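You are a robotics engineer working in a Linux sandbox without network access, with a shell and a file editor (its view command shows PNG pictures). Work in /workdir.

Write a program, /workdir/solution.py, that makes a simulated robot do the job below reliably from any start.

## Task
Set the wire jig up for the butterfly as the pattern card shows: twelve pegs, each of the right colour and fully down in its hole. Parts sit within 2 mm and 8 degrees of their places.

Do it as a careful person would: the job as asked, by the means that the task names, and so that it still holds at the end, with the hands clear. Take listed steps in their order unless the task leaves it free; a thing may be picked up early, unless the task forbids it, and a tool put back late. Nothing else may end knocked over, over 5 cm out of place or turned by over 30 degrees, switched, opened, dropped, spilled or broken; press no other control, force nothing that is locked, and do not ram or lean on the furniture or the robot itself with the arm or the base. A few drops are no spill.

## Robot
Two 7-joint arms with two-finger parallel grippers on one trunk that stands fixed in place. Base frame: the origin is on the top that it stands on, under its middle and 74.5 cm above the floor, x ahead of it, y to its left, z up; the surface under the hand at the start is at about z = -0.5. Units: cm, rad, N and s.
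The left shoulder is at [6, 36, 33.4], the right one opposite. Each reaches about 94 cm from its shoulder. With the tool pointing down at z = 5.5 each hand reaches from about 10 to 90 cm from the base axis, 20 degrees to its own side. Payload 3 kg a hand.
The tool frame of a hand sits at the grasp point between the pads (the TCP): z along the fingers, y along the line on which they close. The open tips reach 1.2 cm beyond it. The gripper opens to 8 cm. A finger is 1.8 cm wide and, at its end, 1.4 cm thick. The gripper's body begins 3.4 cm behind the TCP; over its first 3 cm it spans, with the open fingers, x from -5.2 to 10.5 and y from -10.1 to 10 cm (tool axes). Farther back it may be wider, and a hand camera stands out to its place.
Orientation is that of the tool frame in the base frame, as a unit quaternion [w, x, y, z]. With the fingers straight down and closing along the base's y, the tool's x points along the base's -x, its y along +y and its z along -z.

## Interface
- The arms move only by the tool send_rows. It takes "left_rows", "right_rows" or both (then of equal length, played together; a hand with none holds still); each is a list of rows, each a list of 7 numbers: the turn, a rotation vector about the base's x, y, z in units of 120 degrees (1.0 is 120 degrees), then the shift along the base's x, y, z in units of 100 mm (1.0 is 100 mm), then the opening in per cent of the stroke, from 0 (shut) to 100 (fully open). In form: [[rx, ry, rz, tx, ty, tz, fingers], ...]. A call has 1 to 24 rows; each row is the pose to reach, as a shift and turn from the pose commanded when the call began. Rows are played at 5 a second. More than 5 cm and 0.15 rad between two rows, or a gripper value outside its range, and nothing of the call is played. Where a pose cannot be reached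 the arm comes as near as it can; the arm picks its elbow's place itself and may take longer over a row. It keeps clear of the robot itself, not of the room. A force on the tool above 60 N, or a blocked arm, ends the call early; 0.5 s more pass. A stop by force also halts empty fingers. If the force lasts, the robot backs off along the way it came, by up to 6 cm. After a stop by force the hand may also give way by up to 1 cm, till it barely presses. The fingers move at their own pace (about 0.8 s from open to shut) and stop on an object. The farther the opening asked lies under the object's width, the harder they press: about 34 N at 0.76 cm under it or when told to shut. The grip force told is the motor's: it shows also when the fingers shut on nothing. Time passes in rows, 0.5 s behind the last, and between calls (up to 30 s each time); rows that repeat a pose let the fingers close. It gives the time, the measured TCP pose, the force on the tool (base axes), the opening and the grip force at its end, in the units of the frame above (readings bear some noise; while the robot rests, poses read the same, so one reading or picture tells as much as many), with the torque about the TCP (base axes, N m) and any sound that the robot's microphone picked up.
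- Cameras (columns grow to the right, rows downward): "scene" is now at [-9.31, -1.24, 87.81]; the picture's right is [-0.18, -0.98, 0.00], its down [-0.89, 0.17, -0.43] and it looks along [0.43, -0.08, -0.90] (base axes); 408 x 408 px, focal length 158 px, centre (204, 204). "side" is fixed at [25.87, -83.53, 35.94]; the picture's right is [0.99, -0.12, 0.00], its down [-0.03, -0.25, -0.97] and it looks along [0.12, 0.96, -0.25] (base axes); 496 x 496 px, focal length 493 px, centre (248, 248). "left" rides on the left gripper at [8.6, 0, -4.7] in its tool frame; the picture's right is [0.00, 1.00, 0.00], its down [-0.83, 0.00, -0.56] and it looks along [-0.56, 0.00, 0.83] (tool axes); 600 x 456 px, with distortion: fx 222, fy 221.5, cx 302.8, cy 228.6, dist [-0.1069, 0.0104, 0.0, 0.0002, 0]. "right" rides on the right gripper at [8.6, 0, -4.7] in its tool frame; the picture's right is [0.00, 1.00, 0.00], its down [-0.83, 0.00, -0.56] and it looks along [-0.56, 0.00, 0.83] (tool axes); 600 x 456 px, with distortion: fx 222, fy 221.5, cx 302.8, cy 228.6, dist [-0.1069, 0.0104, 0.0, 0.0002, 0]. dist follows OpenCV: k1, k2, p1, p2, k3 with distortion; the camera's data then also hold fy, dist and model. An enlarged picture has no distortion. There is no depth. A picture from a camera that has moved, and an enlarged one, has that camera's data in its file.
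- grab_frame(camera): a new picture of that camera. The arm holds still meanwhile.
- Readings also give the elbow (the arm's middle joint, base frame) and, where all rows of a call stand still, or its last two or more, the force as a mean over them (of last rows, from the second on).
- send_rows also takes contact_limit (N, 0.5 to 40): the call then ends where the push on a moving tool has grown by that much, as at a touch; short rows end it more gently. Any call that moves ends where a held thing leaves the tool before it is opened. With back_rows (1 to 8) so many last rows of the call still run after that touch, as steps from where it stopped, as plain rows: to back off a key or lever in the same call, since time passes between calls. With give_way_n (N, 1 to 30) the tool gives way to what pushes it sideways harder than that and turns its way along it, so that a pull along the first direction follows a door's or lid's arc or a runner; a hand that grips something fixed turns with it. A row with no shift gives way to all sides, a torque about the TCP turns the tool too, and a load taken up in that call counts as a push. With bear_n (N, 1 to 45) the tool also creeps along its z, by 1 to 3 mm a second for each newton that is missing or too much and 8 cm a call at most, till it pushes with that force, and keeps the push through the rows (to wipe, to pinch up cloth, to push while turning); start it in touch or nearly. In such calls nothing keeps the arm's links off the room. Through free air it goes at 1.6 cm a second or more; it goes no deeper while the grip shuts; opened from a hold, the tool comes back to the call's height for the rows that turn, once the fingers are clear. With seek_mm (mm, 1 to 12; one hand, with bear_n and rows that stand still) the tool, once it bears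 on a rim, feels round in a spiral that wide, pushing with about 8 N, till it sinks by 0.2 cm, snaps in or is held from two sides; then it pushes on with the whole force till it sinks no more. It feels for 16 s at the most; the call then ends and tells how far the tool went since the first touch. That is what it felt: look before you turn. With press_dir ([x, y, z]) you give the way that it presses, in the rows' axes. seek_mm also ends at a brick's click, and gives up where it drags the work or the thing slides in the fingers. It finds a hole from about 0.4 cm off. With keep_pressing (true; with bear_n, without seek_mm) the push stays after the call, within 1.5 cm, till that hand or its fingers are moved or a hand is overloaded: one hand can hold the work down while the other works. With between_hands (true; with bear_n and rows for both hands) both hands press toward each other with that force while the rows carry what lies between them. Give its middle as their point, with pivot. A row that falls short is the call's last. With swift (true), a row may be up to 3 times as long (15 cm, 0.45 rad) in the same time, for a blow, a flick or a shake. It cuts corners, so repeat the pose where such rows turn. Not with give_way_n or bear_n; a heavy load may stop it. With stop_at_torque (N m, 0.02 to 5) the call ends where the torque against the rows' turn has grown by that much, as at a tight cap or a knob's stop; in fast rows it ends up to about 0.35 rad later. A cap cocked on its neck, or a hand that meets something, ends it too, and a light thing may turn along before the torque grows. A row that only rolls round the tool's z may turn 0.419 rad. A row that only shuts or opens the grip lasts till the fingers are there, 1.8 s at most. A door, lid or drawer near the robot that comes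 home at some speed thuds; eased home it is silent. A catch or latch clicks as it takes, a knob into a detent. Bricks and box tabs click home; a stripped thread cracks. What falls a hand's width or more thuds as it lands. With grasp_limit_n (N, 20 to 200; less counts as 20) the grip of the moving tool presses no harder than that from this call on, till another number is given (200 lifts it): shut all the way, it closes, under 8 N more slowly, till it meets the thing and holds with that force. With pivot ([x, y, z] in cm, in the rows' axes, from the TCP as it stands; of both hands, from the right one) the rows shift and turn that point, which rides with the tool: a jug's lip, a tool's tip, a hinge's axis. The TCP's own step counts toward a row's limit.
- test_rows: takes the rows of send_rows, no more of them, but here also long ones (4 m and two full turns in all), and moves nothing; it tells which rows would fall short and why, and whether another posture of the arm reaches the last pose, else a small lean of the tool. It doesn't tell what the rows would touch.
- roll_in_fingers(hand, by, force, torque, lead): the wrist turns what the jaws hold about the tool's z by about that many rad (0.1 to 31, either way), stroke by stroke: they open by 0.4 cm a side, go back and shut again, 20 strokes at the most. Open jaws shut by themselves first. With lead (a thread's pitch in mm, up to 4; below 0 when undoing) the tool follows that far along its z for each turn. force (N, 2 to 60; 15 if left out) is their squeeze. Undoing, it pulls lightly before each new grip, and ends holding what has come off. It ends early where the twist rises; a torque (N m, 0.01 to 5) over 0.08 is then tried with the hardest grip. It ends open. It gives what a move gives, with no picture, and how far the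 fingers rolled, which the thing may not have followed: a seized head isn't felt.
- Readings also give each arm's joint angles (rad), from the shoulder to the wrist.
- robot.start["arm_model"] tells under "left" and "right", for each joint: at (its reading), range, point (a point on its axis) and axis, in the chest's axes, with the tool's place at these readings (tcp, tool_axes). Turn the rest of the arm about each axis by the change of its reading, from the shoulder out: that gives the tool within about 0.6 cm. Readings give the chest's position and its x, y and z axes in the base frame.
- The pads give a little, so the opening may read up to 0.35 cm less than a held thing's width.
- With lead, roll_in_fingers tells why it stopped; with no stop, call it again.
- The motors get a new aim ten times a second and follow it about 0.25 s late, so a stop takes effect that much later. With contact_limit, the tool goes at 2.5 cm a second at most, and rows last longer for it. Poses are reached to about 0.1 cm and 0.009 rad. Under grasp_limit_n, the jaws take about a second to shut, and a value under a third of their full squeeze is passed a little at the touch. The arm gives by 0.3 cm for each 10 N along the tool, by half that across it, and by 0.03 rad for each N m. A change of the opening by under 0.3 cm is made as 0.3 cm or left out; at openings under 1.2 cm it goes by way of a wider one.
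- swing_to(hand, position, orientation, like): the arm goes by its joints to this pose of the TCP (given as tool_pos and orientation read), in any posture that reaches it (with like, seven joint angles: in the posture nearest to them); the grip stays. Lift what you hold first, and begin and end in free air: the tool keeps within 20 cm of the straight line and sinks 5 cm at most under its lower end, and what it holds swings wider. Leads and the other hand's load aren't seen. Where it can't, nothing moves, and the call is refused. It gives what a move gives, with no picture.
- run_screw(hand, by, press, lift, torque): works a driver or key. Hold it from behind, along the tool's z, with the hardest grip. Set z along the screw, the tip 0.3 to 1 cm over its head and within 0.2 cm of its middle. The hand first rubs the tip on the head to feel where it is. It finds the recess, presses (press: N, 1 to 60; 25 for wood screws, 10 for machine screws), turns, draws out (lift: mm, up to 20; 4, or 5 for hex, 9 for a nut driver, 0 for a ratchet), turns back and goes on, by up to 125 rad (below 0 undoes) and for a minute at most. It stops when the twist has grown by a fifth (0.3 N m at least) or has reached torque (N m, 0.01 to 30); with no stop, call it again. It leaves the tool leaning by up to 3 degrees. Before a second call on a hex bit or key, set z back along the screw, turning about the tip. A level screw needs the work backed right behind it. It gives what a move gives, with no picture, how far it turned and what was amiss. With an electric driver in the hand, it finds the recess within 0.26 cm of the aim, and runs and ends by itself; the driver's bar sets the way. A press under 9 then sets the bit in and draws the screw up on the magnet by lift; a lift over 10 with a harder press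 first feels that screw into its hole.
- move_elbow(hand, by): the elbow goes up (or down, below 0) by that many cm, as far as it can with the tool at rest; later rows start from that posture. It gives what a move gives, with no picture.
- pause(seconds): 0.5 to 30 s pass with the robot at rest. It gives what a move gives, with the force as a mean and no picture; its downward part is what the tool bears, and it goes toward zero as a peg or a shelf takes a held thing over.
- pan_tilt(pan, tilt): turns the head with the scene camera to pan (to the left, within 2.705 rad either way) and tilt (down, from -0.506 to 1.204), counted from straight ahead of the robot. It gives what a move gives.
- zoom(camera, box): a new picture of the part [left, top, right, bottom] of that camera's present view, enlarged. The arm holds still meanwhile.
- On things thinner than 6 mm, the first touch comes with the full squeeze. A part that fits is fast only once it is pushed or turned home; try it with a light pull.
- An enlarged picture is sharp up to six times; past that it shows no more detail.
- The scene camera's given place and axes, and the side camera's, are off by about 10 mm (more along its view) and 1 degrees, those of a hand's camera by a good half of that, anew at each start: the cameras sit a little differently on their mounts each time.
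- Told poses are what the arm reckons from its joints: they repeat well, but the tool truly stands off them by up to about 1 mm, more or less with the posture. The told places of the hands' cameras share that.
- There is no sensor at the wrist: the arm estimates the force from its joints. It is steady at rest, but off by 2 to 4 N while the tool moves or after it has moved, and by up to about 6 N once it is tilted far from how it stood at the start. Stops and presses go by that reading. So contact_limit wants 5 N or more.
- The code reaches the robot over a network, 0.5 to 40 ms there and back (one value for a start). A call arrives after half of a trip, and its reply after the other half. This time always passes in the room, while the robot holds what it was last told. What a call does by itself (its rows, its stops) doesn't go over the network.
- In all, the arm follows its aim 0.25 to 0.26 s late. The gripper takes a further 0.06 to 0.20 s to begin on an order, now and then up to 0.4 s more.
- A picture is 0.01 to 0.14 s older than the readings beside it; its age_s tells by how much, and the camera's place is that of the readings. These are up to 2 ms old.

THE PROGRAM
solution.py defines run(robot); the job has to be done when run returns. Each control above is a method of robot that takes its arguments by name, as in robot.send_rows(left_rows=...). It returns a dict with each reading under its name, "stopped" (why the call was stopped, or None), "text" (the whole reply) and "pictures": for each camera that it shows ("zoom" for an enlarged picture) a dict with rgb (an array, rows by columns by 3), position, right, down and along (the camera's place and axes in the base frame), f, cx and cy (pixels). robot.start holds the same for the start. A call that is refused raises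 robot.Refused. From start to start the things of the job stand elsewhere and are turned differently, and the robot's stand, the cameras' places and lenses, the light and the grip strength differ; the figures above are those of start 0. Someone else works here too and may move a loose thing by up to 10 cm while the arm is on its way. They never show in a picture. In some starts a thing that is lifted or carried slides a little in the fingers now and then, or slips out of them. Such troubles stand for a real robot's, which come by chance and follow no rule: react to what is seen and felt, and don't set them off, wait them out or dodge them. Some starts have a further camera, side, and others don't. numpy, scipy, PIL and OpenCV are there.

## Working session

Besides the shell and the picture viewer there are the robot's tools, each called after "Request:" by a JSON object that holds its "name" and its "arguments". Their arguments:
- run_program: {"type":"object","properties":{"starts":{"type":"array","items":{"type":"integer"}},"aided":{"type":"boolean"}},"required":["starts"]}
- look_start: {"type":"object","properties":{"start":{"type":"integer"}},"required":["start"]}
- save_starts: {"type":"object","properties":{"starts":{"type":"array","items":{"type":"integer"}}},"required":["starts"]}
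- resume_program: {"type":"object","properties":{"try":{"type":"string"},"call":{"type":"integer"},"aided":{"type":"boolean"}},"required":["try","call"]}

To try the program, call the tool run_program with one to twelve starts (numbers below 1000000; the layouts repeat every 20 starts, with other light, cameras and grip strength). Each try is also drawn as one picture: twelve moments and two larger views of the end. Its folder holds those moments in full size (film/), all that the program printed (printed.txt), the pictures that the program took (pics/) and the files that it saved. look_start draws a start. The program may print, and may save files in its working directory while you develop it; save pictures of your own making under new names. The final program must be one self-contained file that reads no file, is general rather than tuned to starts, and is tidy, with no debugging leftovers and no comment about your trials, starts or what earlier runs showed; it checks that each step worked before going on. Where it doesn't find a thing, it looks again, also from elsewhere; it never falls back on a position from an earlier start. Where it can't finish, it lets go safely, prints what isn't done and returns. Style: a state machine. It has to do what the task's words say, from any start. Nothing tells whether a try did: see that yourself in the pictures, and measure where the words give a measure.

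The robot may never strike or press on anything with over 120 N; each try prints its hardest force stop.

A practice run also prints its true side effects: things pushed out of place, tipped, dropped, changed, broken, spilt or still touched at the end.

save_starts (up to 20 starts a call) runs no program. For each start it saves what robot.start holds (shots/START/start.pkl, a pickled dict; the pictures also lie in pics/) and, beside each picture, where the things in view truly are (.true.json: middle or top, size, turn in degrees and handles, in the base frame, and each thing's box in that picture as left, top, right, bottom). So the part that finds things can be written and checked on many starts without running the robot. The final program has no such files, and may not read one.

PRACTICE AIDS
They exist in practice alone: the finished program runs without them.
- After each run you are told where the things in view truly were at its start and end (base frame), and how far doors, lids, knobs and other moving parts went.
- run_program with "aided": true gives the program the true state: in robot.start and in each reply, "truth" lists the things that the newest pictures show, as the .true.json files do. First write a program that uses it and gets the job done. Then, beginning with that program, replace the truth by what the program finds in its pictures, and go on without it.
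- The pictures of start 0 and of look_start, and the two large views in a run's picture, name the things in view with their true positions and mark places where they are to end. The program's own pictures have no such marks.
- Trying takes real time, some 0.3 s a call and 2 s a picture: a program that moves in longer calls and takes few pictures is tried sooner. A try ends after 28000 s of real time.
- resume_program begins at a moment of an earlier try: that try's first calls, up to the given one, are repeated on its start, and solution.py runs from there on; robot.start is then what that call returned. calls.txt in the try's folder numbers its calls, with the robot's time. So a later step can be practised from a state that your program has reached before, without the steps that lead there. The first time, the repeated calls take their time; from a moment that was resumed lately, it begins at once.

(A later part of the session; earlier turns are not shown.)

```bash
cd /workdir; cat > tools_list.py <<'E'
import json,pickle,glob,os
for s in range(20):
    st=pickle.load(open(f'shots/{s}/start.pkl','rb'))
    th={}
    t=json.load(open(f'shots/{s}/pics/000_scene.true.json'))['things']
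    print('==',s,list(st['pictures']),'L',st['left_tool_pos'],st['left_orientation'],'R',st['right_tool_pos'],st['right_orientation'],st['head pan, tilt'], st['pictures']['scene']['position'], st['chest position'])
    for x in t:
        if 'peg' in x['name'] and 'block' not in x['name']:
            continue
        print('   ',x['name'],x['centre'],x['size'],x['yaw'],x['tilt'],x['foot_top_z'])
    print('   ',' '.join(f"{x['name'][0]}({x['centre'][0]},{x['centre'][1]},{x['centre'][2]}{',T'+str(x['tilt']) if x['tilt'] else ''})" for x in t if 'jig peg' in x['name']))
E
python3 tools_list.py
```

```text
== 0 ['scene', 'right', 'left', 'side'] L [56.06, 14.55, 30.51] [0.0, 0.0, 1.0, 0.0] R [54.66, -33.34, 26.25] [0.0, 0.0, 1.0, 0.0] [-0.185, 1.122] [-9.31 -1.24 87.81] [-0.01, -0.02, 33.41]
    wire jig [27.4, -2.2, 1.2] [21.0, 17.0, 1.8] -103.0 0 [0.3, 2.1]
    pattern card [56.4, -2.3, 12.7] [42.0, 19.3, 26.5] -99.0 0 [-0.5, 26.0]
    peg block [32.6, 15.6, 1.1] [8.4, 13.2, 1.6] -103.0 0 [0.3, 1.9]
    peg block [24.1, -20.4, 1.1] [8.4, 13.2, 1.6] -103.0 0 [0.3, 1.9]
    b(22.2,16.0,1.9) b(24.6,-18.1,2.4) r(32.1,13.2,2.4) r(23.5,-22.8,2.4) g(36.7,12.1,2.4) g(28.2,-23.9,2.4) g(28.5,19.0,2.4) g(20.0,-17.0,2.4) y(37.8,16.8,2.4) y(18.9,-21.7,2.4) y(33.2,17.9,2.4) y(29.3,-19.2,2.4)
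== 1 ['scene', 'right', 'left', 'side'] L [54.39, 20.48, 31.82] [0.0, 0.001, 1.0, 0.0] R [55.4, -29.5, 25.64] [0.0, 0.0, 1.0, 0.0] [0.162, 1.098] [-9.08  1.14 87.99] [-0.01, 0.0, 33.4]
    wire jig [32.9, -0.6, 1.7] [21.0, 17.0, 1.8] -91.0 0 [0.8, 2.6]
    pattern card [61.2, -2.6, 13.2] [42.0, 19.3, 26.5] -86.0 0 [0.0, 26.5]
    peg block [33.6, -19.1, 1.6] [8.4, 13.2, 1.6] -91.0 0 [0.8, 2.4]
    peg block [34.2, 17.9, 1.6] [8.4, 13.2, 1.6] -91.0 0 [0.8, 2.4]
    b(25.5,13.5,2.4) b(33.6,-16.7,2.9) r(34.2,15.5,2.9) r(33.5,-21.5,2.9) g(39.0,15.4,2.9) g(38.3,-21.6,2.9) g(30.3,23.2,2.4) g(28.8,-16.6,2.9) y(39.1,20.2,2.9) y(29.3,-24.6,2.4) y(34.3,20.3,2.9) y(38.4,-16.8,2.9)
== 2 ['scene', 'right', 'left', 'side'] L [52.97, 16.04, 31.92] [0.0, 0.0, 1.0, 0.0] R [62.15, -27.35, 28.17] [0.0, 0.0, 1.0, 0.0] [0.066, 1.077] [-8.83  0.47 88.13] [0.01, -0.02, 33.39]
    wire jig [31.4, -2.5, 1.6] [21.0, 17.0, 1.8] -79.0 0 [0.7, 2.5]
    pattern card [54.0, 10.1, 13.1] [42.0, 19.3, 26.5] -83.0 0 [-0.1, 26.4]
    peg block [35.9, -20.5, 1.5] [8.4, 13.2, 1.6] -79.0 0 [0.7, 2.3]
    peg block [28.9, 15.8, 1.5] [8.4, 13.2, 1.6] -79.0 0 [0.7, 2.3]
    b(20.8,9.6,2.3) b(35.5,-18.1,2.8) r(29.3,13.5,2.8) r(36.4,-22.9,2.8) g(34.0,14.4,2.8) g(41.1,-21.9,2.8) g(23.7,17.3,2.8) g(30.8,-19.1,2.8) y(33.1,19.1,2.8) y(31.7,-23.8,2.8) y(28.4,18.2,2.8) y(40.2,-17.2,2.8)
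== 3 ['scene', 'right', 'left', 'side'] L [58.72, 36.85, 25.75] [0.0, 0.001, 1.0, 0.0] R [49.91, -13.98, 29.48] [0.0, 0.001, 1.0, 0.0] [0.161, 0.967] [-8.04  1.3  88.93] [0.02, -0.0, 33.41]
    wire jig [29.4, 2.4, 1.2] [21.0, 17.0, 1.8] -173.0 0 [0.3, 2.1]
    pattern card [54.5, 12.6, 12.8] [42.0, 19.3, 26.5] -75.0 0 [-0.5, 26.1]
    peg block [36.7, -15.3, 1.1] [8.4, 13.2, 1.6] -78.0 0 [0.3, 1.9]
    wire jig board [31.9, 2.6, -0.1] [56.0, 22.0, 0.8] -78.0 0 [-0.5, 0.3]
    b(20.6,17.1,1.6,T90) b(36.2,-13.0,2.5) r(29.6,18.5,2.5) r(37.2,-17.7,2.5) g(34.3,19.5,2.5) g(41.9,-16.7,2.5) g(23.9,22.3,2.5) g(31.5,-14.0,2.5) y(33.3,24.2,2.5) y(32.5,-18.6,2.5) y(28.6,23.2,2.5) y(40.9,-12.0,2.5)
== 4 ['scene', 'right', 'left', 'side'] L [58.84, 21.59, 29.4] [0.0, 0.0, 1.0, 0.0] R [65.62, -20.39, 26.42] [0.0, 0.0, 1.0, 0.0] [0.019, 1.138] [-9.33  0.13 87.7 ] [0.01, 0.0, 33.39]
    wire jig [30.6, 0.9, 1.3] [21.0, 17.0, 1.8] -91.0 0 [0.4, 2.2]
    pattern card [57.4, 7.2, 12.9] [42.0, 19.3, 26.5] -92.0 0 [-0.4, 26.1]
    peg block [32.0, 19.4, 1.2] [8.4, 13.2, 1.6] -91.0 0 [0.4, 2.0]
    peg block [31.2, -17.6, 1.2] [8.4, 13.2, 1.6] -91.0 0 [0.4, 2.0]
    b(23.8,15.5,2.1) b(31.3,-15.2,2.6) r(32.0,17.0,2.6) r(31.1,-20.0,2.6) g(36.8,16.9,2.6) g(35.9,-20.1,2.6) g(27.3,21.9,2.6) g(26.5,-15.1,2.6) y(36.9,21.7,2.6) y(26.4,-19.9,2.6) y(32.1,21.8,2.6) y(36.1,-15.3,2.6)
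== 5 ['scene', 'right', 'left', 'side'] L [45.65, 34.65, 34.73] [0.0, 0.001, 1.0, 0.001] R [57.2, -11.42, 33.62] [0.0, 0.0, 1.0, 0.0] [0.204, 1.176] [-9.79  1.28 87.46] [0.01, -0.01, 33.4]
    wire jig [25.4, 7.7, 1.6] [21.0, 17.0, 1.8] -87.0 0 [0.7, 2.5]
    pattern card [49.5, 20.2, 13.2] [42.0, 19.3, 26.5] -88.0 0 [-0.1, 26.5]
    peg block [25.5, 26.2, 1.5] [8.4, 13.2, 1.6] -87.0 0 [0.7, 2.3]
    peg block [27.2, -10.8, 1.5] [8.4, 13.2, 1.6] -87.0 0 [0.7, 2.3]
    b(16.8,22.5,2.0,T90) b(27.1,-8.4,2.9) r(25.6,23.8,2.9) r(27.3,-13.2,2.9) g(30.4,24.0,2.9) g(32.1,-13.0,2.9) g(20.6,28.4,2.9) g(22.3,-8.6,2.9) y(30.2,28.8,2.9) y(22.5,-13.4,2.9) y(25.4,28.6,2.9) y(31.9,-8.2,2.9)
== 6 ['scene', 'right', 'left', 'side'] L [49.19, 21.73, 32.36] [-0.001, 0.001, 1.0, 0.001] R [48.68, -17.41, 28.45] [0.0, 0.0, 1.0, 0.001] [-0.271, 0.991] [-8.44 -2.1  88.78] [-0.0, -0.0, 33.4]
    wire jig [26.2, -0.7, 1.5] [21.0, 17.0, 1.8] -87.0 0 [0.6, 2.4]
    pattern card [52.2, -5.6, 13.1] [42.0, 19.3, 26.5] -95.0 0 [-0.2, 26.4]
    peg block [28.3, -19.1, 1.4] [8.4, 13.2, 1.6] -87.0 0 [0.6, 2.2]
    peg block [26.1, 17.8, 1.4] [8.4, 13.2, 1.6] -87.0 0 [0.6, 2.2]
    b(17.6,13.7,2.3) b(28.2,-16.7,2.8) r(26.3,15.4,2.8) r(28.5,-21.5,2.8) g(31.0,15.7,2.8) g(33.3,-21.2,2.8) g(21.2,19.9,2.8) g(23.4,-17.0,2.8) y(30.8,20.5,2.8) y(23.7,-21.8,2.8) y(26.0,20.2,2.8) y(33.0,-16.4,2.8)
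== 7 ['scene', 'right', 'left', 'side'] L [55.66, 26.08, 28.75] [0.0, 0.0, 1.0, -0.001] R [46.31, -14.49, 32.09] [0.0, 0.001, 1.0, 0.0] [0.202, 1.178] [-9.79  1.28 87.45] [0.0, 0.01, 33.41]
    wire jig [26.8, 1.8, 0.7] [21.0, 17.0, 1.8] -175.0 0 [-0.2, 1.6]
    pattern card [50.6, -4.4, 12.3] [42.0, 19.3, 26.5] -94.0 0 [-1.0, 25.6]
    peg block [25.2, -15.3, 0.6] [8.4, 13.2, 1.6] -92.0 0 [-0.2, 1.4]
    peg block [26.3, 21.7, 0.6] [8.4, 13.2, 1.6] -92.0 0 [-0.2, 1.4]
    b(16.9,16.1,1.5) b(25.2,-12.9,2.0) r(26.2,19.3,2.0) r(25.1,-17.7,2.0) g(31.0,19.1,2.0) g(29.9,-17.8,2.0) g(21.6,24.2,2.0) g(20.4,-12.7,2.0) y(35.5,21.6,1.5) y(20.3,-17.5,2.0) y(26.4,24.1,2.0) y(30.0,-13.0,2.0)
== 8 ['scene', 'right', 'left', 'side'] L [55.21, 23.55, 30.55] [0.0, 0.0, 1.0, 0.0] R [46.62, -24.21, 30.26] [-0.001, 0.0, 1.0, 0.0] [-0.145, 1.175] [-9.71 -0.92 87.47] [0.02, -0.01, 33.39]
    wire jig [27.1, -1.2, 1.2] [21.0, 17.0, 1.8] -103.0 0 [0.3, 2.1]
    pattern card [53.2, 4.2, 12.7] [42.0, 19.3, 26.5] -108.0 0 [-0.5, 26.0]
    peg block [23.9, -19.4, 1.1] [8.4, 13.2, 1.6] -103.0 0 [0.3, 1.9]
    peg block [32.2, 16.6, 1.1] [8.4, 13.2, 1.6] -103.0 0 [0.3, 1.9]
    wire jig board [27.1, -1.2, -0.1] [56.0, 22.0, 0.8] -103.0 0 [-0.5, 0.3]
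    b(24.4,-17.1,2.4) r(31.6,14.3,2.4) r(23.4,-21.8,2.4) g(36.3,13.2,2.4) g(28.0,-22.8,2.4) g(29.8,22.5,1.9) g(19.8,-16.0,2.4) y(37.4,17.9,2.4) y(18.3,-24.9,0.9,T90) y(32.7,19.0,2.4) y(29.1,-18.1,2.4)
== 9 ['scene', 'right', 'left', 'side'] L [54.55, 14.36, 27.55] [0.0, 0.0, 1.0, 0.0] R [48.26, -28.59, 31.83] [0.0, -0.001, 1.0, 0.0] [-0.112, 1.025] [-8.45 -0.85 88.52] [-0.02, -0.01, 33.4]
    wire jig [33.9, -6.5, 1.2] [21.0, 17.0, 1.8] -92.0 0 [0.3, 2.1]
    pattern card [57.6, 4.3, 12.8] [42.0, 19.3, 26.5] -86.0 0 [-0.5, 26.1]
    peg block [33.1, 12.5, 1.1] [8.4, 13.2, 1.6] -91.0 0 [0.3, 1.9]
    peg block [32.7, -24.5, 1.1] [8.4, 13.2, 1.6] -91.0 0 [0.3, 1.9]
    b(28.3,6.1,1.5,T90) b(32.7,-22.1,2.5) r(33.1,10.1,2.5) r(32.7,-26.9,2.5) g(37.9,10.0,2.5) g(37.5,-27.0,2.5) g(28.4,14.9,2.5) g(27.9,-22.1,2.5) y(38.0,14.8,2.5) y(27.9,-26.9,2.5) y(33.2,14.9,2.5) y(37.5,-22.2,2.5)
== 10 ['scene', 'right', 'left', 'side'] L [56.65, 36.12, 25.4] [0.0, -0.001, 1.0, 0.0] R [65.41, -16.64, 31.62] [0.0, -0.001, 1.0, 0.0] [0.063, 1.182] [-9.72  0.39 87.42] [0.02, 0.0, 33.41]
    wire jig [27.6, 1.4, 0.9] [21.0, 17.0, 1.8] -76.0 0 [0.0, 1.8]
    pattern card [52.6, 7.4, 12.5] [42.0, 19.3, 26.5] -75.0 0 [-0.8, 25.8]
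    peg block [24.1, 19.6, 0.8] [8.4, 13.2, 1.6] -76.0 0 [0.0, 1.6]
    peg block [32.9, -16.3, 0.8] [8.4, 13.2, 1.6] -76.0 0 [0.0, 1.6]
    b(14.1,17.3,1.7) b(32.4,-14.0,2.2) r(24.7,17.3,2.2) r(33.5,-18.6,2.2) g(29.4,18.4,2.2) g(38.2,-17.5,2.2) g(18.9,20.8,2.2) g(27.7,-15.1,2.2) y(28.2,23.1,2.2) y(28.8,-19.8,2.2) y(23.6,22.0,2.2) y(37.0,-12.8,2.2)
== 11 ['scene', 'right', 'left', 'side'] L [49.29, 24.53, 26.72] [0.001, 0.0, 1.0, 0.0] R [56.93, -15.3, 31.14] [0.0, 0.0, 1.0, 0.0] [0.101, 1.114] [-9.1   0.7  87.74] [-0.0, -0.02, 33.42]
    wire jig [29.3, 4.5, 1.3] [21.0, 17.0, 1.8] -83.0 0 [0.4, 2.2]
    pattern card [53.9, 1.7, 12.8] [42.0, 19.3, 26.5] -85.0 0 [-0.4, 26.1]
    peg block [28.2, 23.0, 1.2] [8.4, 13.2, 1.6] -83.0 0 [0.4, 2.0]
    peg block [32.5, -13.7, 1.2] [8.4, 13.2, 1.6] -83.0 0 [0.4, 2.0]
    b(18.3,17.7,2.0) b(32.2,-11.3,2.5) r(28.5,20.6,2.5) r(32.7,-16.1,2.5) g(33.3,21.2,2.5) g(37.5,-15.6,2.5) g(24.1,28.4,2.0) g(27.4,-11.9,2.5) y(32.7,26.0,2.5) y(28.0,-16.7,2.5) y(27.9,25.4,2.5) y(37.0,-10.8,2.5)
== 12 ['scene', 'right', 'left', 'side'] L [46.75, 22.21, 32.55] [0.0, 0.0, 1.0, 0.0] R [51.28, -22.34, 28.25] [0.0, 0.0, 1.0, 0.0] [-0.045, 1.161] [-9.52 -0.29 87.56] [0.0, 0.0, 33.4]
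    wire jig [26.8, 0.9, 0.9] [21.0, 17.0, 1.8] -76.0 0 [0.0, 1.8]
    pattern card [48.3, 15.0, 12.5] [42.0, 19.3, 26.5] -78.0 0 [-0.8, 25.7]
    peg block [32.4, -16.8, 0.8] [8.4, 13.2, 1.6] -76.0 0 [0.0, 1.6]
    peg block [23.2, 19.1, 0.8] [8.4, 13.2, 1.6] -76.0 0 [0.0, 1.6]
    b(13.2,14.6,1.7) b(31.8,-14.4,2.2) r(23.8,16.8,2.2) r(33.0,-19.1,2.2) g(28.4,17.9,2.2) g(37.7,-17.9,2.2) g(17.8,22.9,1.7) g(27.2,-15.6,2.2) y(27.2,22.6,2.2) y(28.4,-20.3,2.2) y(22.6,21.4,2.2) y(36.5,-13.2,2.2)
== 13 ['scene', 'right', 'left', 'side'] L [56.39, 30.85, 25.91] [-0.001, 0.003, 1.0, 0.001] R [55.41, -23.74, 30.03] [0.0, 0.0, 1.0, 0.0] [-0.01, 1.121] [-9.170e+00 -8.000e-02  8.783e+01] [-0.02, 0.01, 33.39]
    wire jig [27.6, 1.8, 1.0] [21.0, 17.0, 1.8] -23.0 0 [0.1, 1.9]
    pattern card [52.6, -4.0, 12.5] [42.0, 19.3, 26.5] -97.0 0 [-0.7, 25.8]
    peg block [29.4, 21.0, 0.9] [8.4, 13.2, 1.6] -95.0 0 [0.1, 1.7]
    peg block [26.4, -15.8, 0.9] [8.4, 13.2, 1.6] -95.0 0 [0.1, 1.7]
    b(18.7,21.3,1.7) b(26.6,-13.4,2.2) r(29.2,18.6,2.2) r(26.2,-18.2,2.2) g(34.0,18.2,2.2) g(31.0,-18.6,2.2) g(24.8,23.8,2.2) g(21.8,-13.1,2.2) y(21.4,-17.8,2.2) y(29.6,23.4,2.2) y(31.4,-13.8,2.2)
== 14 ['scene', 'right', 'left', 'side'] L [59.29, 30.61, 25.54] [0.0, 0.0, 1.0, 0.0] R [54.76, -17.79, 29.04] [0.0, 0.001, 1.0, 0.0] [0.197, 1.19] [-9.89  1.22 87.37] [-0.01, 0.0, 33.38]
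    wire jig [26.1, 3.1, 0.9] [21.0, 17.0, 1.8] -172.0 0 [0.0, 1.8]
    pattern card [53.4, -4.6, 12.5] [42.0, 19.3, 26.5] -97.0 0 [-0.8, 25.7]
    peg block [30.1, 21.8, 0.8] [8.4, 13.2, 1.6] -95.0 0 [0.0, 1.6]
    peg block [26.9, -15.0, 0.8] [8.4, 13.2, 1.6] -95.0 0 [0.0, 1.6]
    b(18.7,20.1,1.7) b(27.1,-12.6,2.2) r(29.3,15.3,1.0,T90) r(26.7,-17.4,2.2) g(34.7,19.0,2.2) g(31.5,-17.8,2.2) g(25.5,24.7,2.2) g(22.3,-12.2,2.2) y(35.1,23.8,2.2) y(21.9,-17.0,2.2) y(30.3,24.2,2.2) y(31.9,-13.0,2.2)
== 15 ['scene', 'right', 'left', 'side'] L [59.35, 24.38, 25.93] [-0.001, -0.001, 1.0, 0.0] R [63.9, -19.49, 27.63] [-0.002, 0.001, 1.0, 0.001] [-0.073, 1.122] [-9.21 -0.51 87.82] [0.0, -0.01, 33.41]
    wire jig [29.3, 0.5, 0.8] [21.0, 17.0, 1.8] -79.0 0 [-0.1, 1.7]
    pattern card [54.7, 6.2, 12.4] [42.0, 19.3, 26.5] -71.0 0 [-0.9, 25.6]
    peg block [33.8, -17.5, 0.7] [8.4, 13.2, 1.6] -79.0 0 [-0.1, 1.5]
    peg block [26.8, 18.8, 0.7] [8.4, 13.2, 1.6] -79.0 0 [-0.1, 1.5]
    b(16.4,14.8,1.5) b(33.3,-15.1,2.0) r(27.2,16.5,2.0) r(34.2,-19.8,2.0) g(31.9,17.4,2.0) g(38.9,-18.9,2.0) g(21.6,20.3,2.0) g(28.6,-16.0,2.0) y(31.0,22.1,2.0) y(29.5,-20.8,2.0) y(26.3,21.2,2.0) y(38.0,-14.2,2.0)
== 16 ['scene', 'right', 'left', 'side'] L [58.47, 21.95, 34.3] [0.0, 0.0, 1.0, 0.0] R [50.53, -28.99, 26.26] [0.001, 0.0, 1.0, -0.001] [0.031, 1.138] [-9.1   0.21 87.2 ] [0.02, 0.03, 33.4]
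    wire jig [29.7, -2.7, 1.1] [21.0, 17.0, 1.8] -97.0 0 [0.2, 2.0]
    pattern card [53.3, -10.2, 12.6] [42.0, 19.3, 26.5] -100.0 0 [-0.6, 25.9]
    peg block [28.5, -21.2, 1.0] [8.4, 13.2, 1.6] -97.0 0 [0.2, 1.8]
    peg block [32.9, 15.5, 1.0] [8.4, 13.2, 1.6] -97.0 0 [0.2, 1.8]
    b(27.8,13.7,2.3) b(28.8,-18.8,2.3) r(32.6,13.1,2.3) r(28.2,-23.6,2.3) g(37.4,12.6,2.3) g(33.0,-24.2,2.3) g(29.7,22.7,0.9,T90) g(24.0,-18.3,2.3) y(37.9,17.3,2.3) y(23.4,-23.0,2.3) y(33.2,17.9,2.3) y(33.5,-19.4,2.3)
== 17 ['scene', 'right', 'left', 'side'] L [58.54, 20.74, 33.33] [0.0, 0.0, 1.0, 0.0] R [50.47, -21.88, 28.59] [0.0, 0.0, 1.0, 0.0] [0.061, 1.169] [-9.6   0.39 87.5 ] [0.01, -0.01, 33.4]
    wire jig [28.4, -1.9, 0.8] [21.0, 17.0, 1.8] -5.0 0 [-0.1, 1.7]
    pattern card [52.9, -12.0, 12.4] [42.0, 19.3, 26.5] -94.0 0 [-0.9, 25.6]
    peg block [25.0, -19.2, 0.7] [8.4, 13.2, 1.6] -103.0 0 [-0.1, 1.5]
    peg block [33.3, 16.9, 0.7] [8.4, 13.2, 1.6] -103.0 0 [-0.1, 1.5]
    b(22.0,16.3,1.6) b(25.5,-16.8,2.1) r(32.7,14.6,2.1) r(24.4,-21.5,2.1) g(37.4,13.5,2.1) g(29.1,-22.6,2.1) g(29.1,20.3,2.1) g(20.8,-15.8,2.1) y(38.5,18.2,2.1) y(19.8,-20.4,2.1) y(33.8,19.2,2.1) y(30.2,-17.9,2.1)
== 18 ['scene', 'right', 'left', 'side'] L [54.9, 33.47, 31.4] [0.001, 0.001, 1.0, 0.0] R [52.33, -24.56, 30.81] [0.0, 0.0, 1.0, 0.0] [0.019, 1.093] [-8.95  0.14 88.01] [-0.01, -0.01, 33.41]
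    wire jig [27.9, 2.4, 1.4] [21.0, 17.0, 1.8] -102.0 0 [0.5, 2.3]
    pattern card [55.6, 9.3, 13.0] [42.0, 19.3, 26.5] -95.0 0 [-0.3, 26.2]
    peg block [32.7, 20.3, 1.3] [8.4, 13.2, 1.6] -102.0 0 [0.5, 2.1]
    peg block [25.1, -15.9, 1.3] [8.4, 13.2, 1.6] -102.0 0 [0.5, 2.1]
    b(23.2,21.3,2.2) b(25.6,-13.5,2.7) r(32.2,18.0,2.7) r(24.6,-18.2,2.7) g(36.9,17.0,2.7) g(29.3,-19.2,2.7) g(28.4,23.7,2.7) g(20.9,-12.5,2.7) y(37.8,21.7,2.7) y(19.9,-17.2,2.7) y(33.1,22.7,2.7) y(30.3,-14.5,2.7)
== 19 ['scene', 'right', 'left', 'side'] L [48.84, 46.11, 28.4] [0.001, 0.001, 1.0, 0.0] R [52.74, -1.62, 27.17] [-0.001, 0.001, 1.0, -0.001] [0.265, 1.138] [-9.55  1.76 87.71] [0.0, -0.02, 33.4]
    wire jig [27.5, 11.4, 1.7] [21.0, 17.0, 1.8] 83.0 0 [0.8, 2.6]
    pattern card [56.2, 9.9, 13.2] [42.0, 19.3, 26.5] -78.0 0 [0.0, 26.5]
    peg block [33.5, -6.9, 1.6] [8.4, 13.2, 1.6] -83.0 0 [0.8, 2.4]
    peg block [29.2, 29.9, 1.6] [8.4, 13.2, 1.6] -83.0 0 [0.8, 2.4]
    b(24.7,26.9,2.9) b(33.2,-4.5,2.9) r(29.4,27.5,2.9) r(33.7,-9.3,2.9) g(34.2,28.1,2.9) g(38.5,-8.7,2.9) g(24.1,31.7,2.9) g(28.4,-5.0,2.9) y(37.1,30.2,2.4) y(29.0,-9.8,2.9) y(28.9,32.3,2.9) y(37.9,-3.9,2.9)
```

```bash
cd /workdir; mkdir -p v; python3 -c "
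from PIL import Image
ims=[Image.open(f'shots/{s}/pics/000_scene.png').convert('RGB') for s in range(20)]
W=Image.new('RGB',(5*408,4*408))
for i,m in enumerate(ims): W.paste(m,((i%5)*408,(i//5)*408))
W.save('v/scenes.png')
ims=[Image.open(f'shots/{s}/pics/000_side.png').convert('RGB') for s in range(20)]
W=Image.new('RGB',(4*496,3*496))
for i,m in enumerate(ims[:12]): W.paste(m,((i%4)*496,(i//4)*496))
W.save('v/sides.png')
"
```

```text
(no output)
```

View /workdir/v/scenes.png

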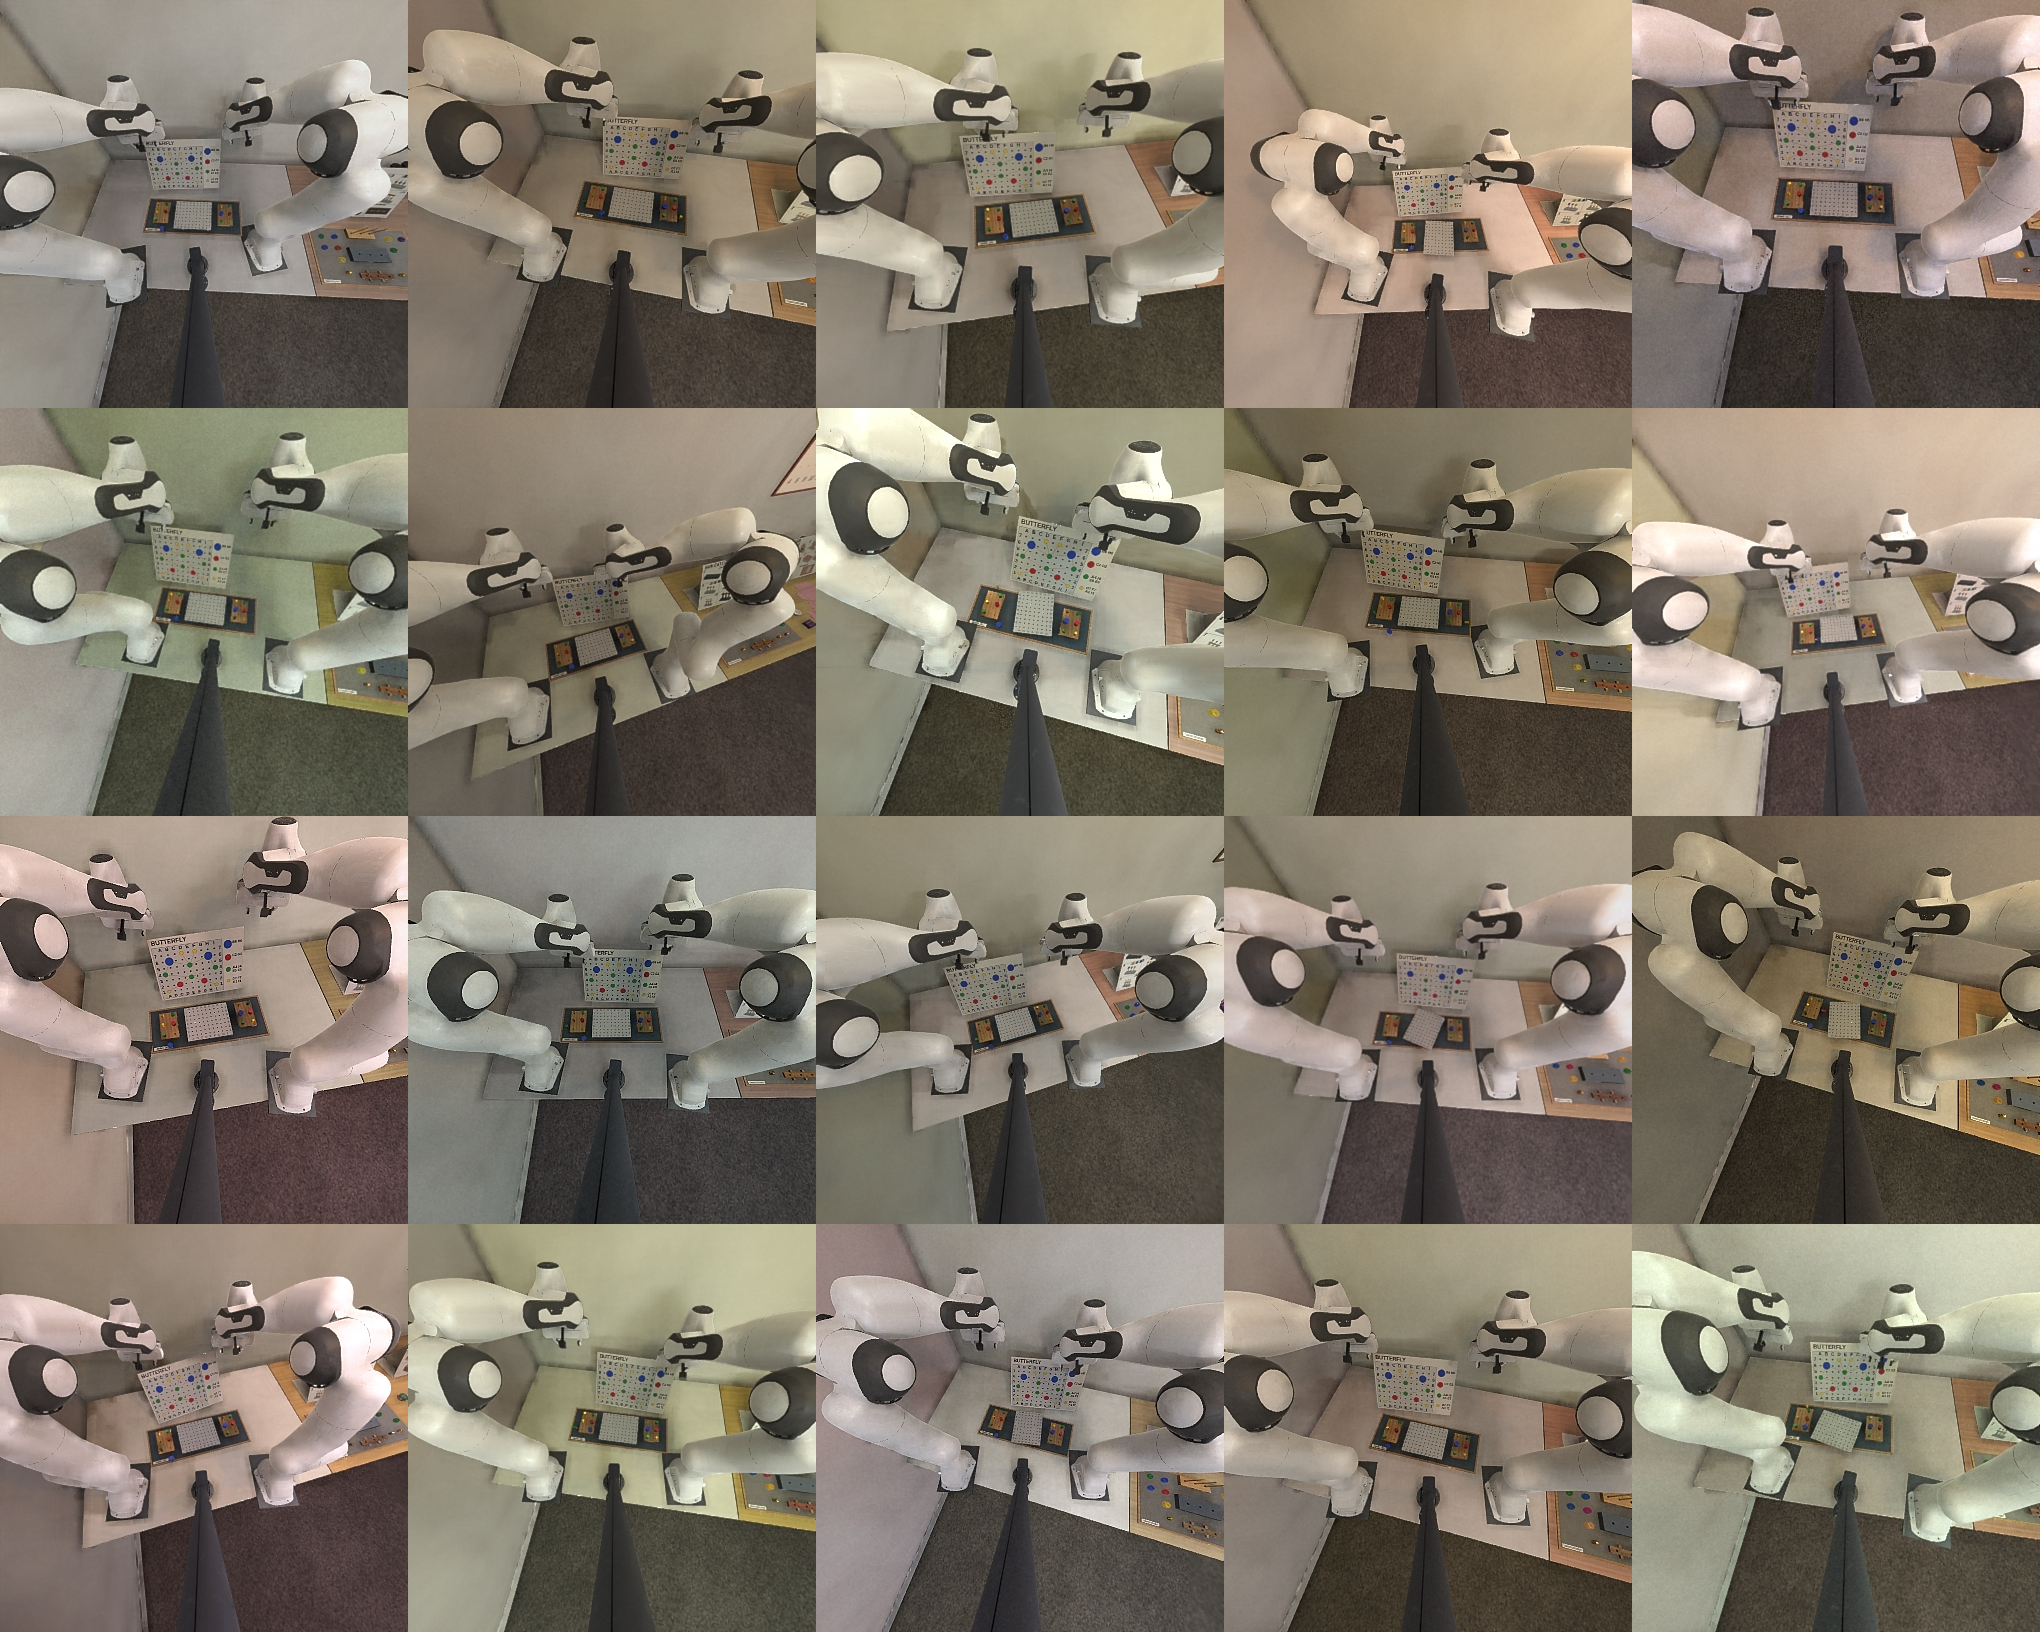

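View /workdir/v/sides.png

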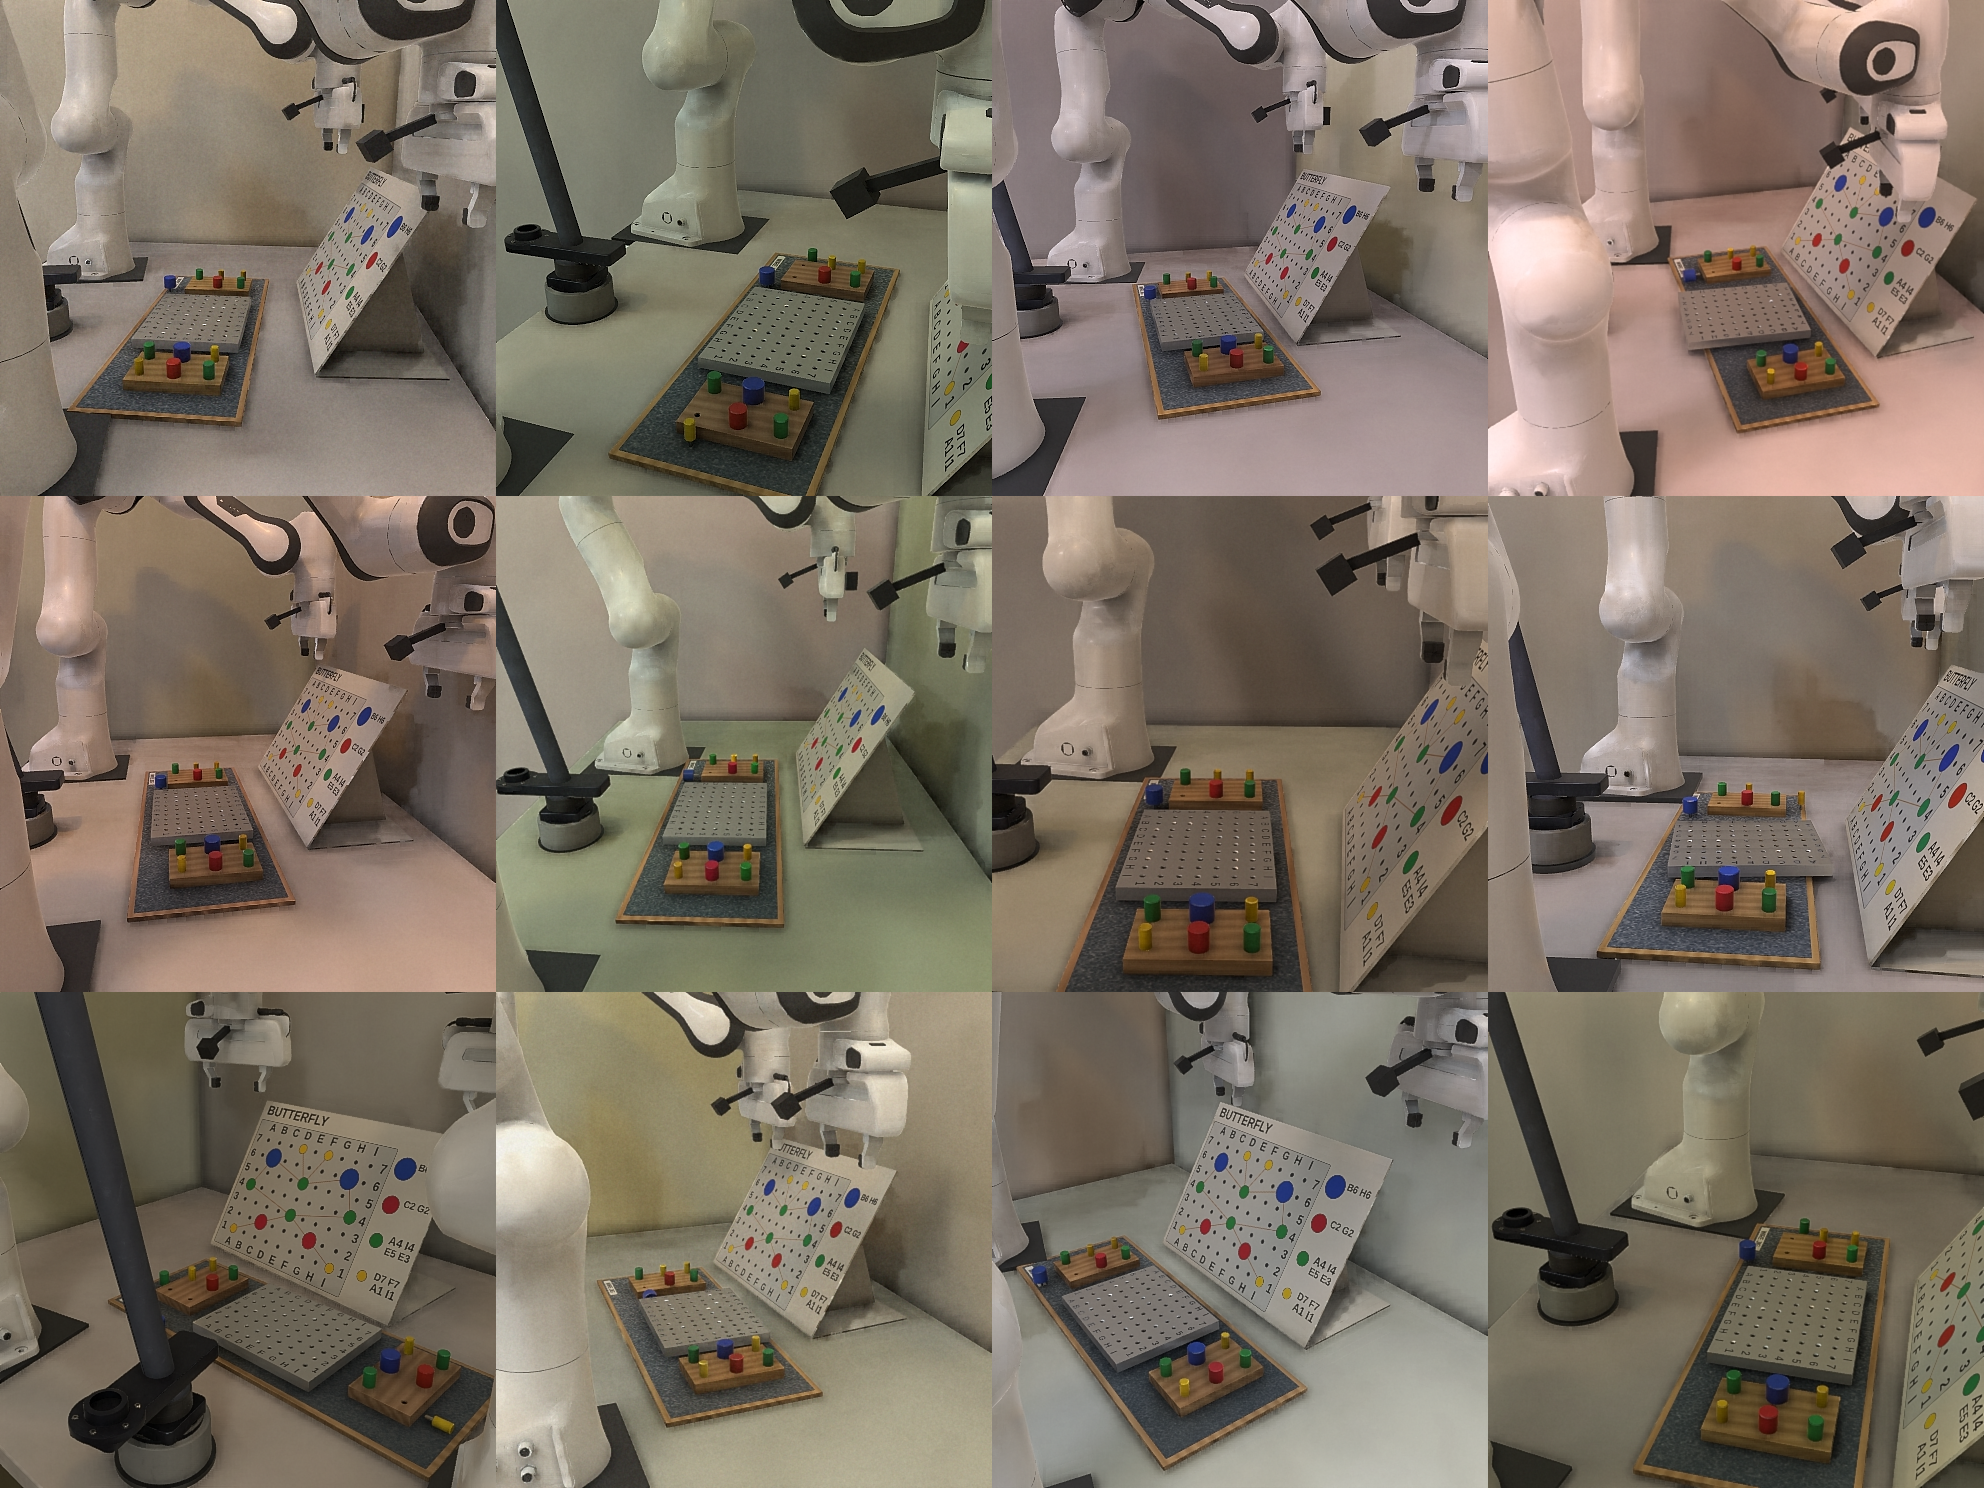

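```bash
cd /workdir; cat > tools_crop.py <<'E'
import json,pickle
from PIL import Image, ImageDraw
tiles=[]
for s in range(20):
    t=json.load(open(f'shots/{s}/pics/000_side.true.json'))['things']
    jig=[x for x in t if x['name']=='wire jig']
    im=Image.open(f'shots/{s}/pics/000_side.png').convert('RGB')
    zs=sorted(x['centre'][2] for x in t if 'jig peg' in x['name'])
    zm=zs[len(zs)//2]
    for x in t:
        if 'jig peg' in x['name'] and 'box' in x and abs(x['centre'][2]-zm)>0.25:
            b=x['box']; cx=(b[0]+b[2])/2; cy=(b[1]+b[3])/2
            c=im.crop((int(cx-22),int(cy-22),int(cx+22),int(cy+22))).resize((264,264),Image.BICUBIC)
            ImageDraw.Draw(c).text((2,2),f"{s} {x['name'][:3]} t{x['tilt']} y{x['yaw']} {x['foot_top_z']}\n{x['size']}",fill=(255,255,255))
            tiles.append(c)
n=len(tiles);W=Image.new('RGB',(7*264,((n+6)//7)*264))
for i,m in enumerate(tiles): W.paste(m,((i%7)*264,(i//7)*264))
W.save('v/loose.png')
E
python3 tools_crop.py
```

```text
(no output)
```

View /workdir/v/loose.png

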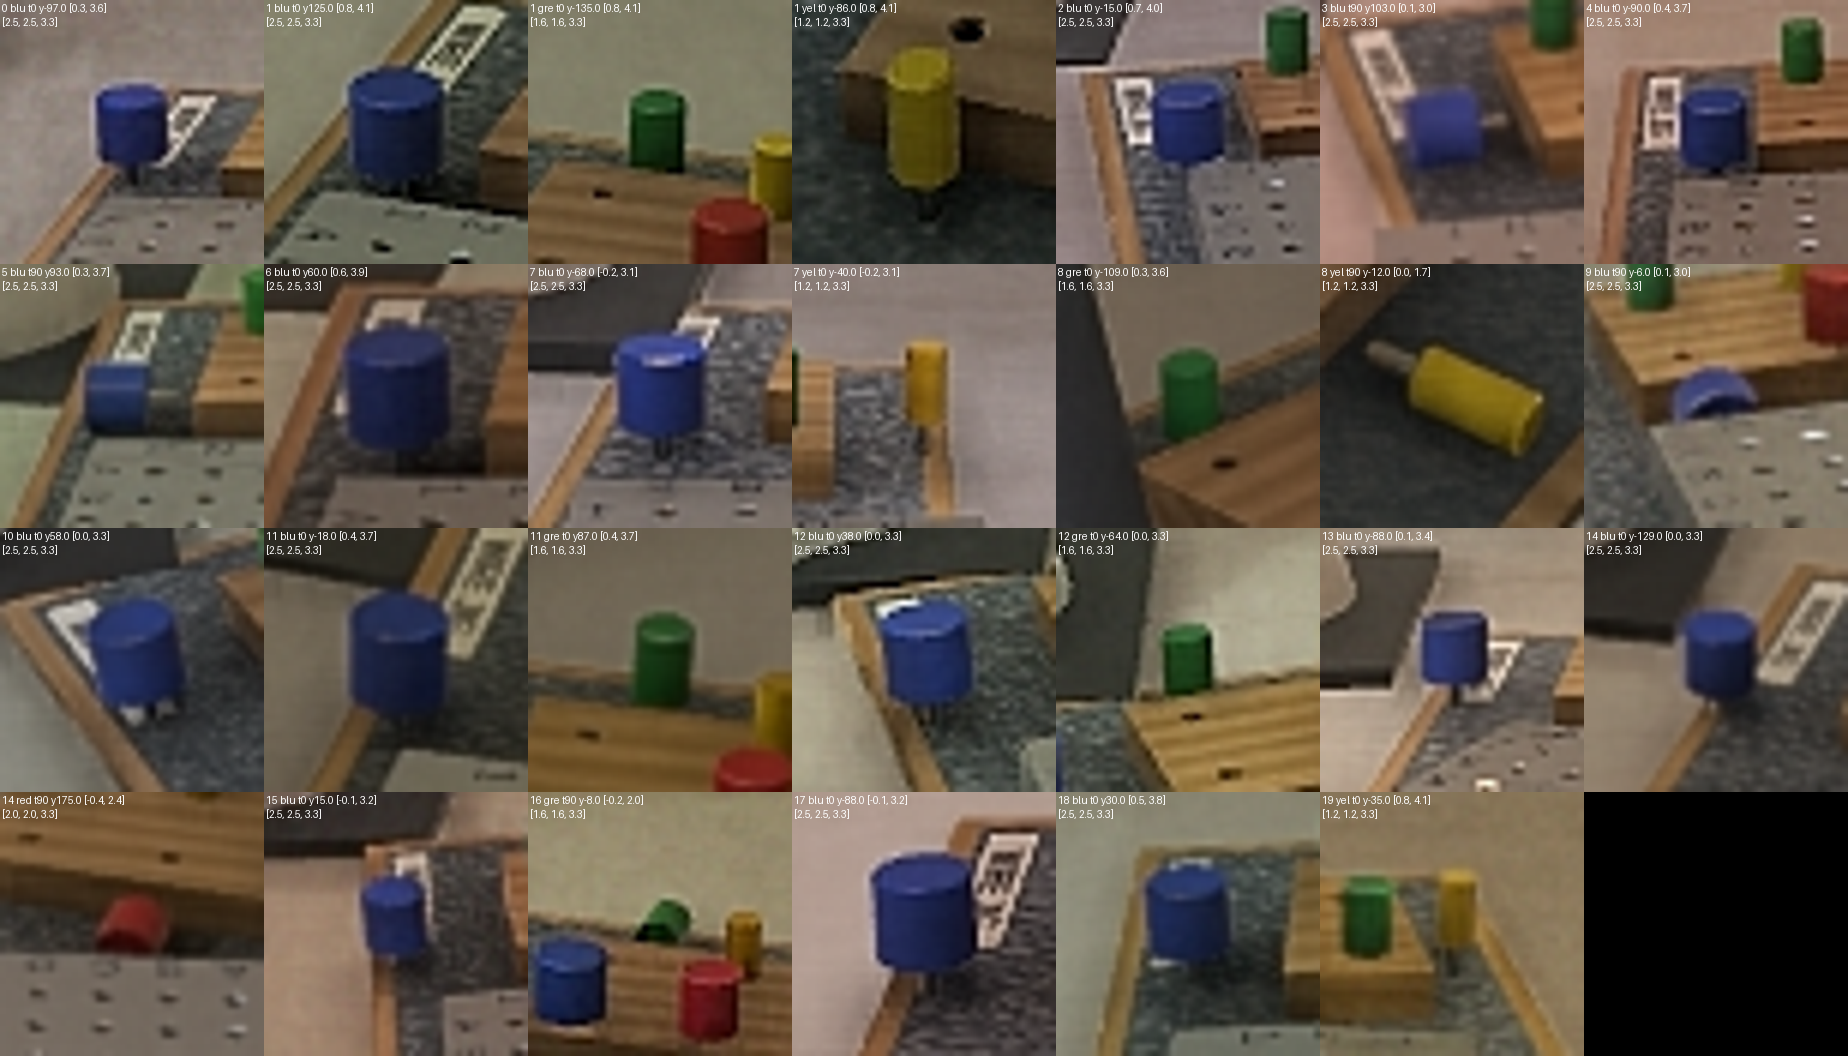

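Request:
{"name": "look_start", "arguments": {"start": 19}}

```text
time: 0.0
left_tool_pos: [48.84, 46.11, 28.4]
left_orientation: [0.001, 0.001, 1.0, 0.0]
left_ft_force: [0.0, 0.0, 0.0]
left_wrist_torque: [0.0, 0.0, 0.0]
left_width: 8.01
left_grip_force: 0.0
left_joint angles: [-0.255, -0.264, 0.021, 2.491, 0.007, 0.913, -0.239]
left_elbow: [5.79, 35.8, 66.1]
right_tool_pos: [52.74, -1.62, 27.17]
right_orientation: [-0.001, 0.001, 1.0, -0.001]
right_ft_force: [0.0, 0.0, 0.0]
right_wrist_torque: [0.0, 0.0, 0.0]
right_width: 8.01
right_grip_force: 0.0
right_joint angles: [0.56, 0.161, 0.077, 2.025, -0.014, 0.96, 0.646]
right_elbow: [16.8, -28.49, 63.3]
chest position: [0.0, -0.02, 33.4]
chest axes: [[1.0, -0.0002, 0.0], [0.0002, 1.0, 0.0], [0.0, 0.0, 1.0]]
head pan, tilt: [0.265, 1.138]
pictures: runs/002_start19/pics/000_scene.png, runs/002_start19/pics/000_right.png, runs/002_start19/pics/000_left.png, runs/002_start19/pics/000_side.png
```

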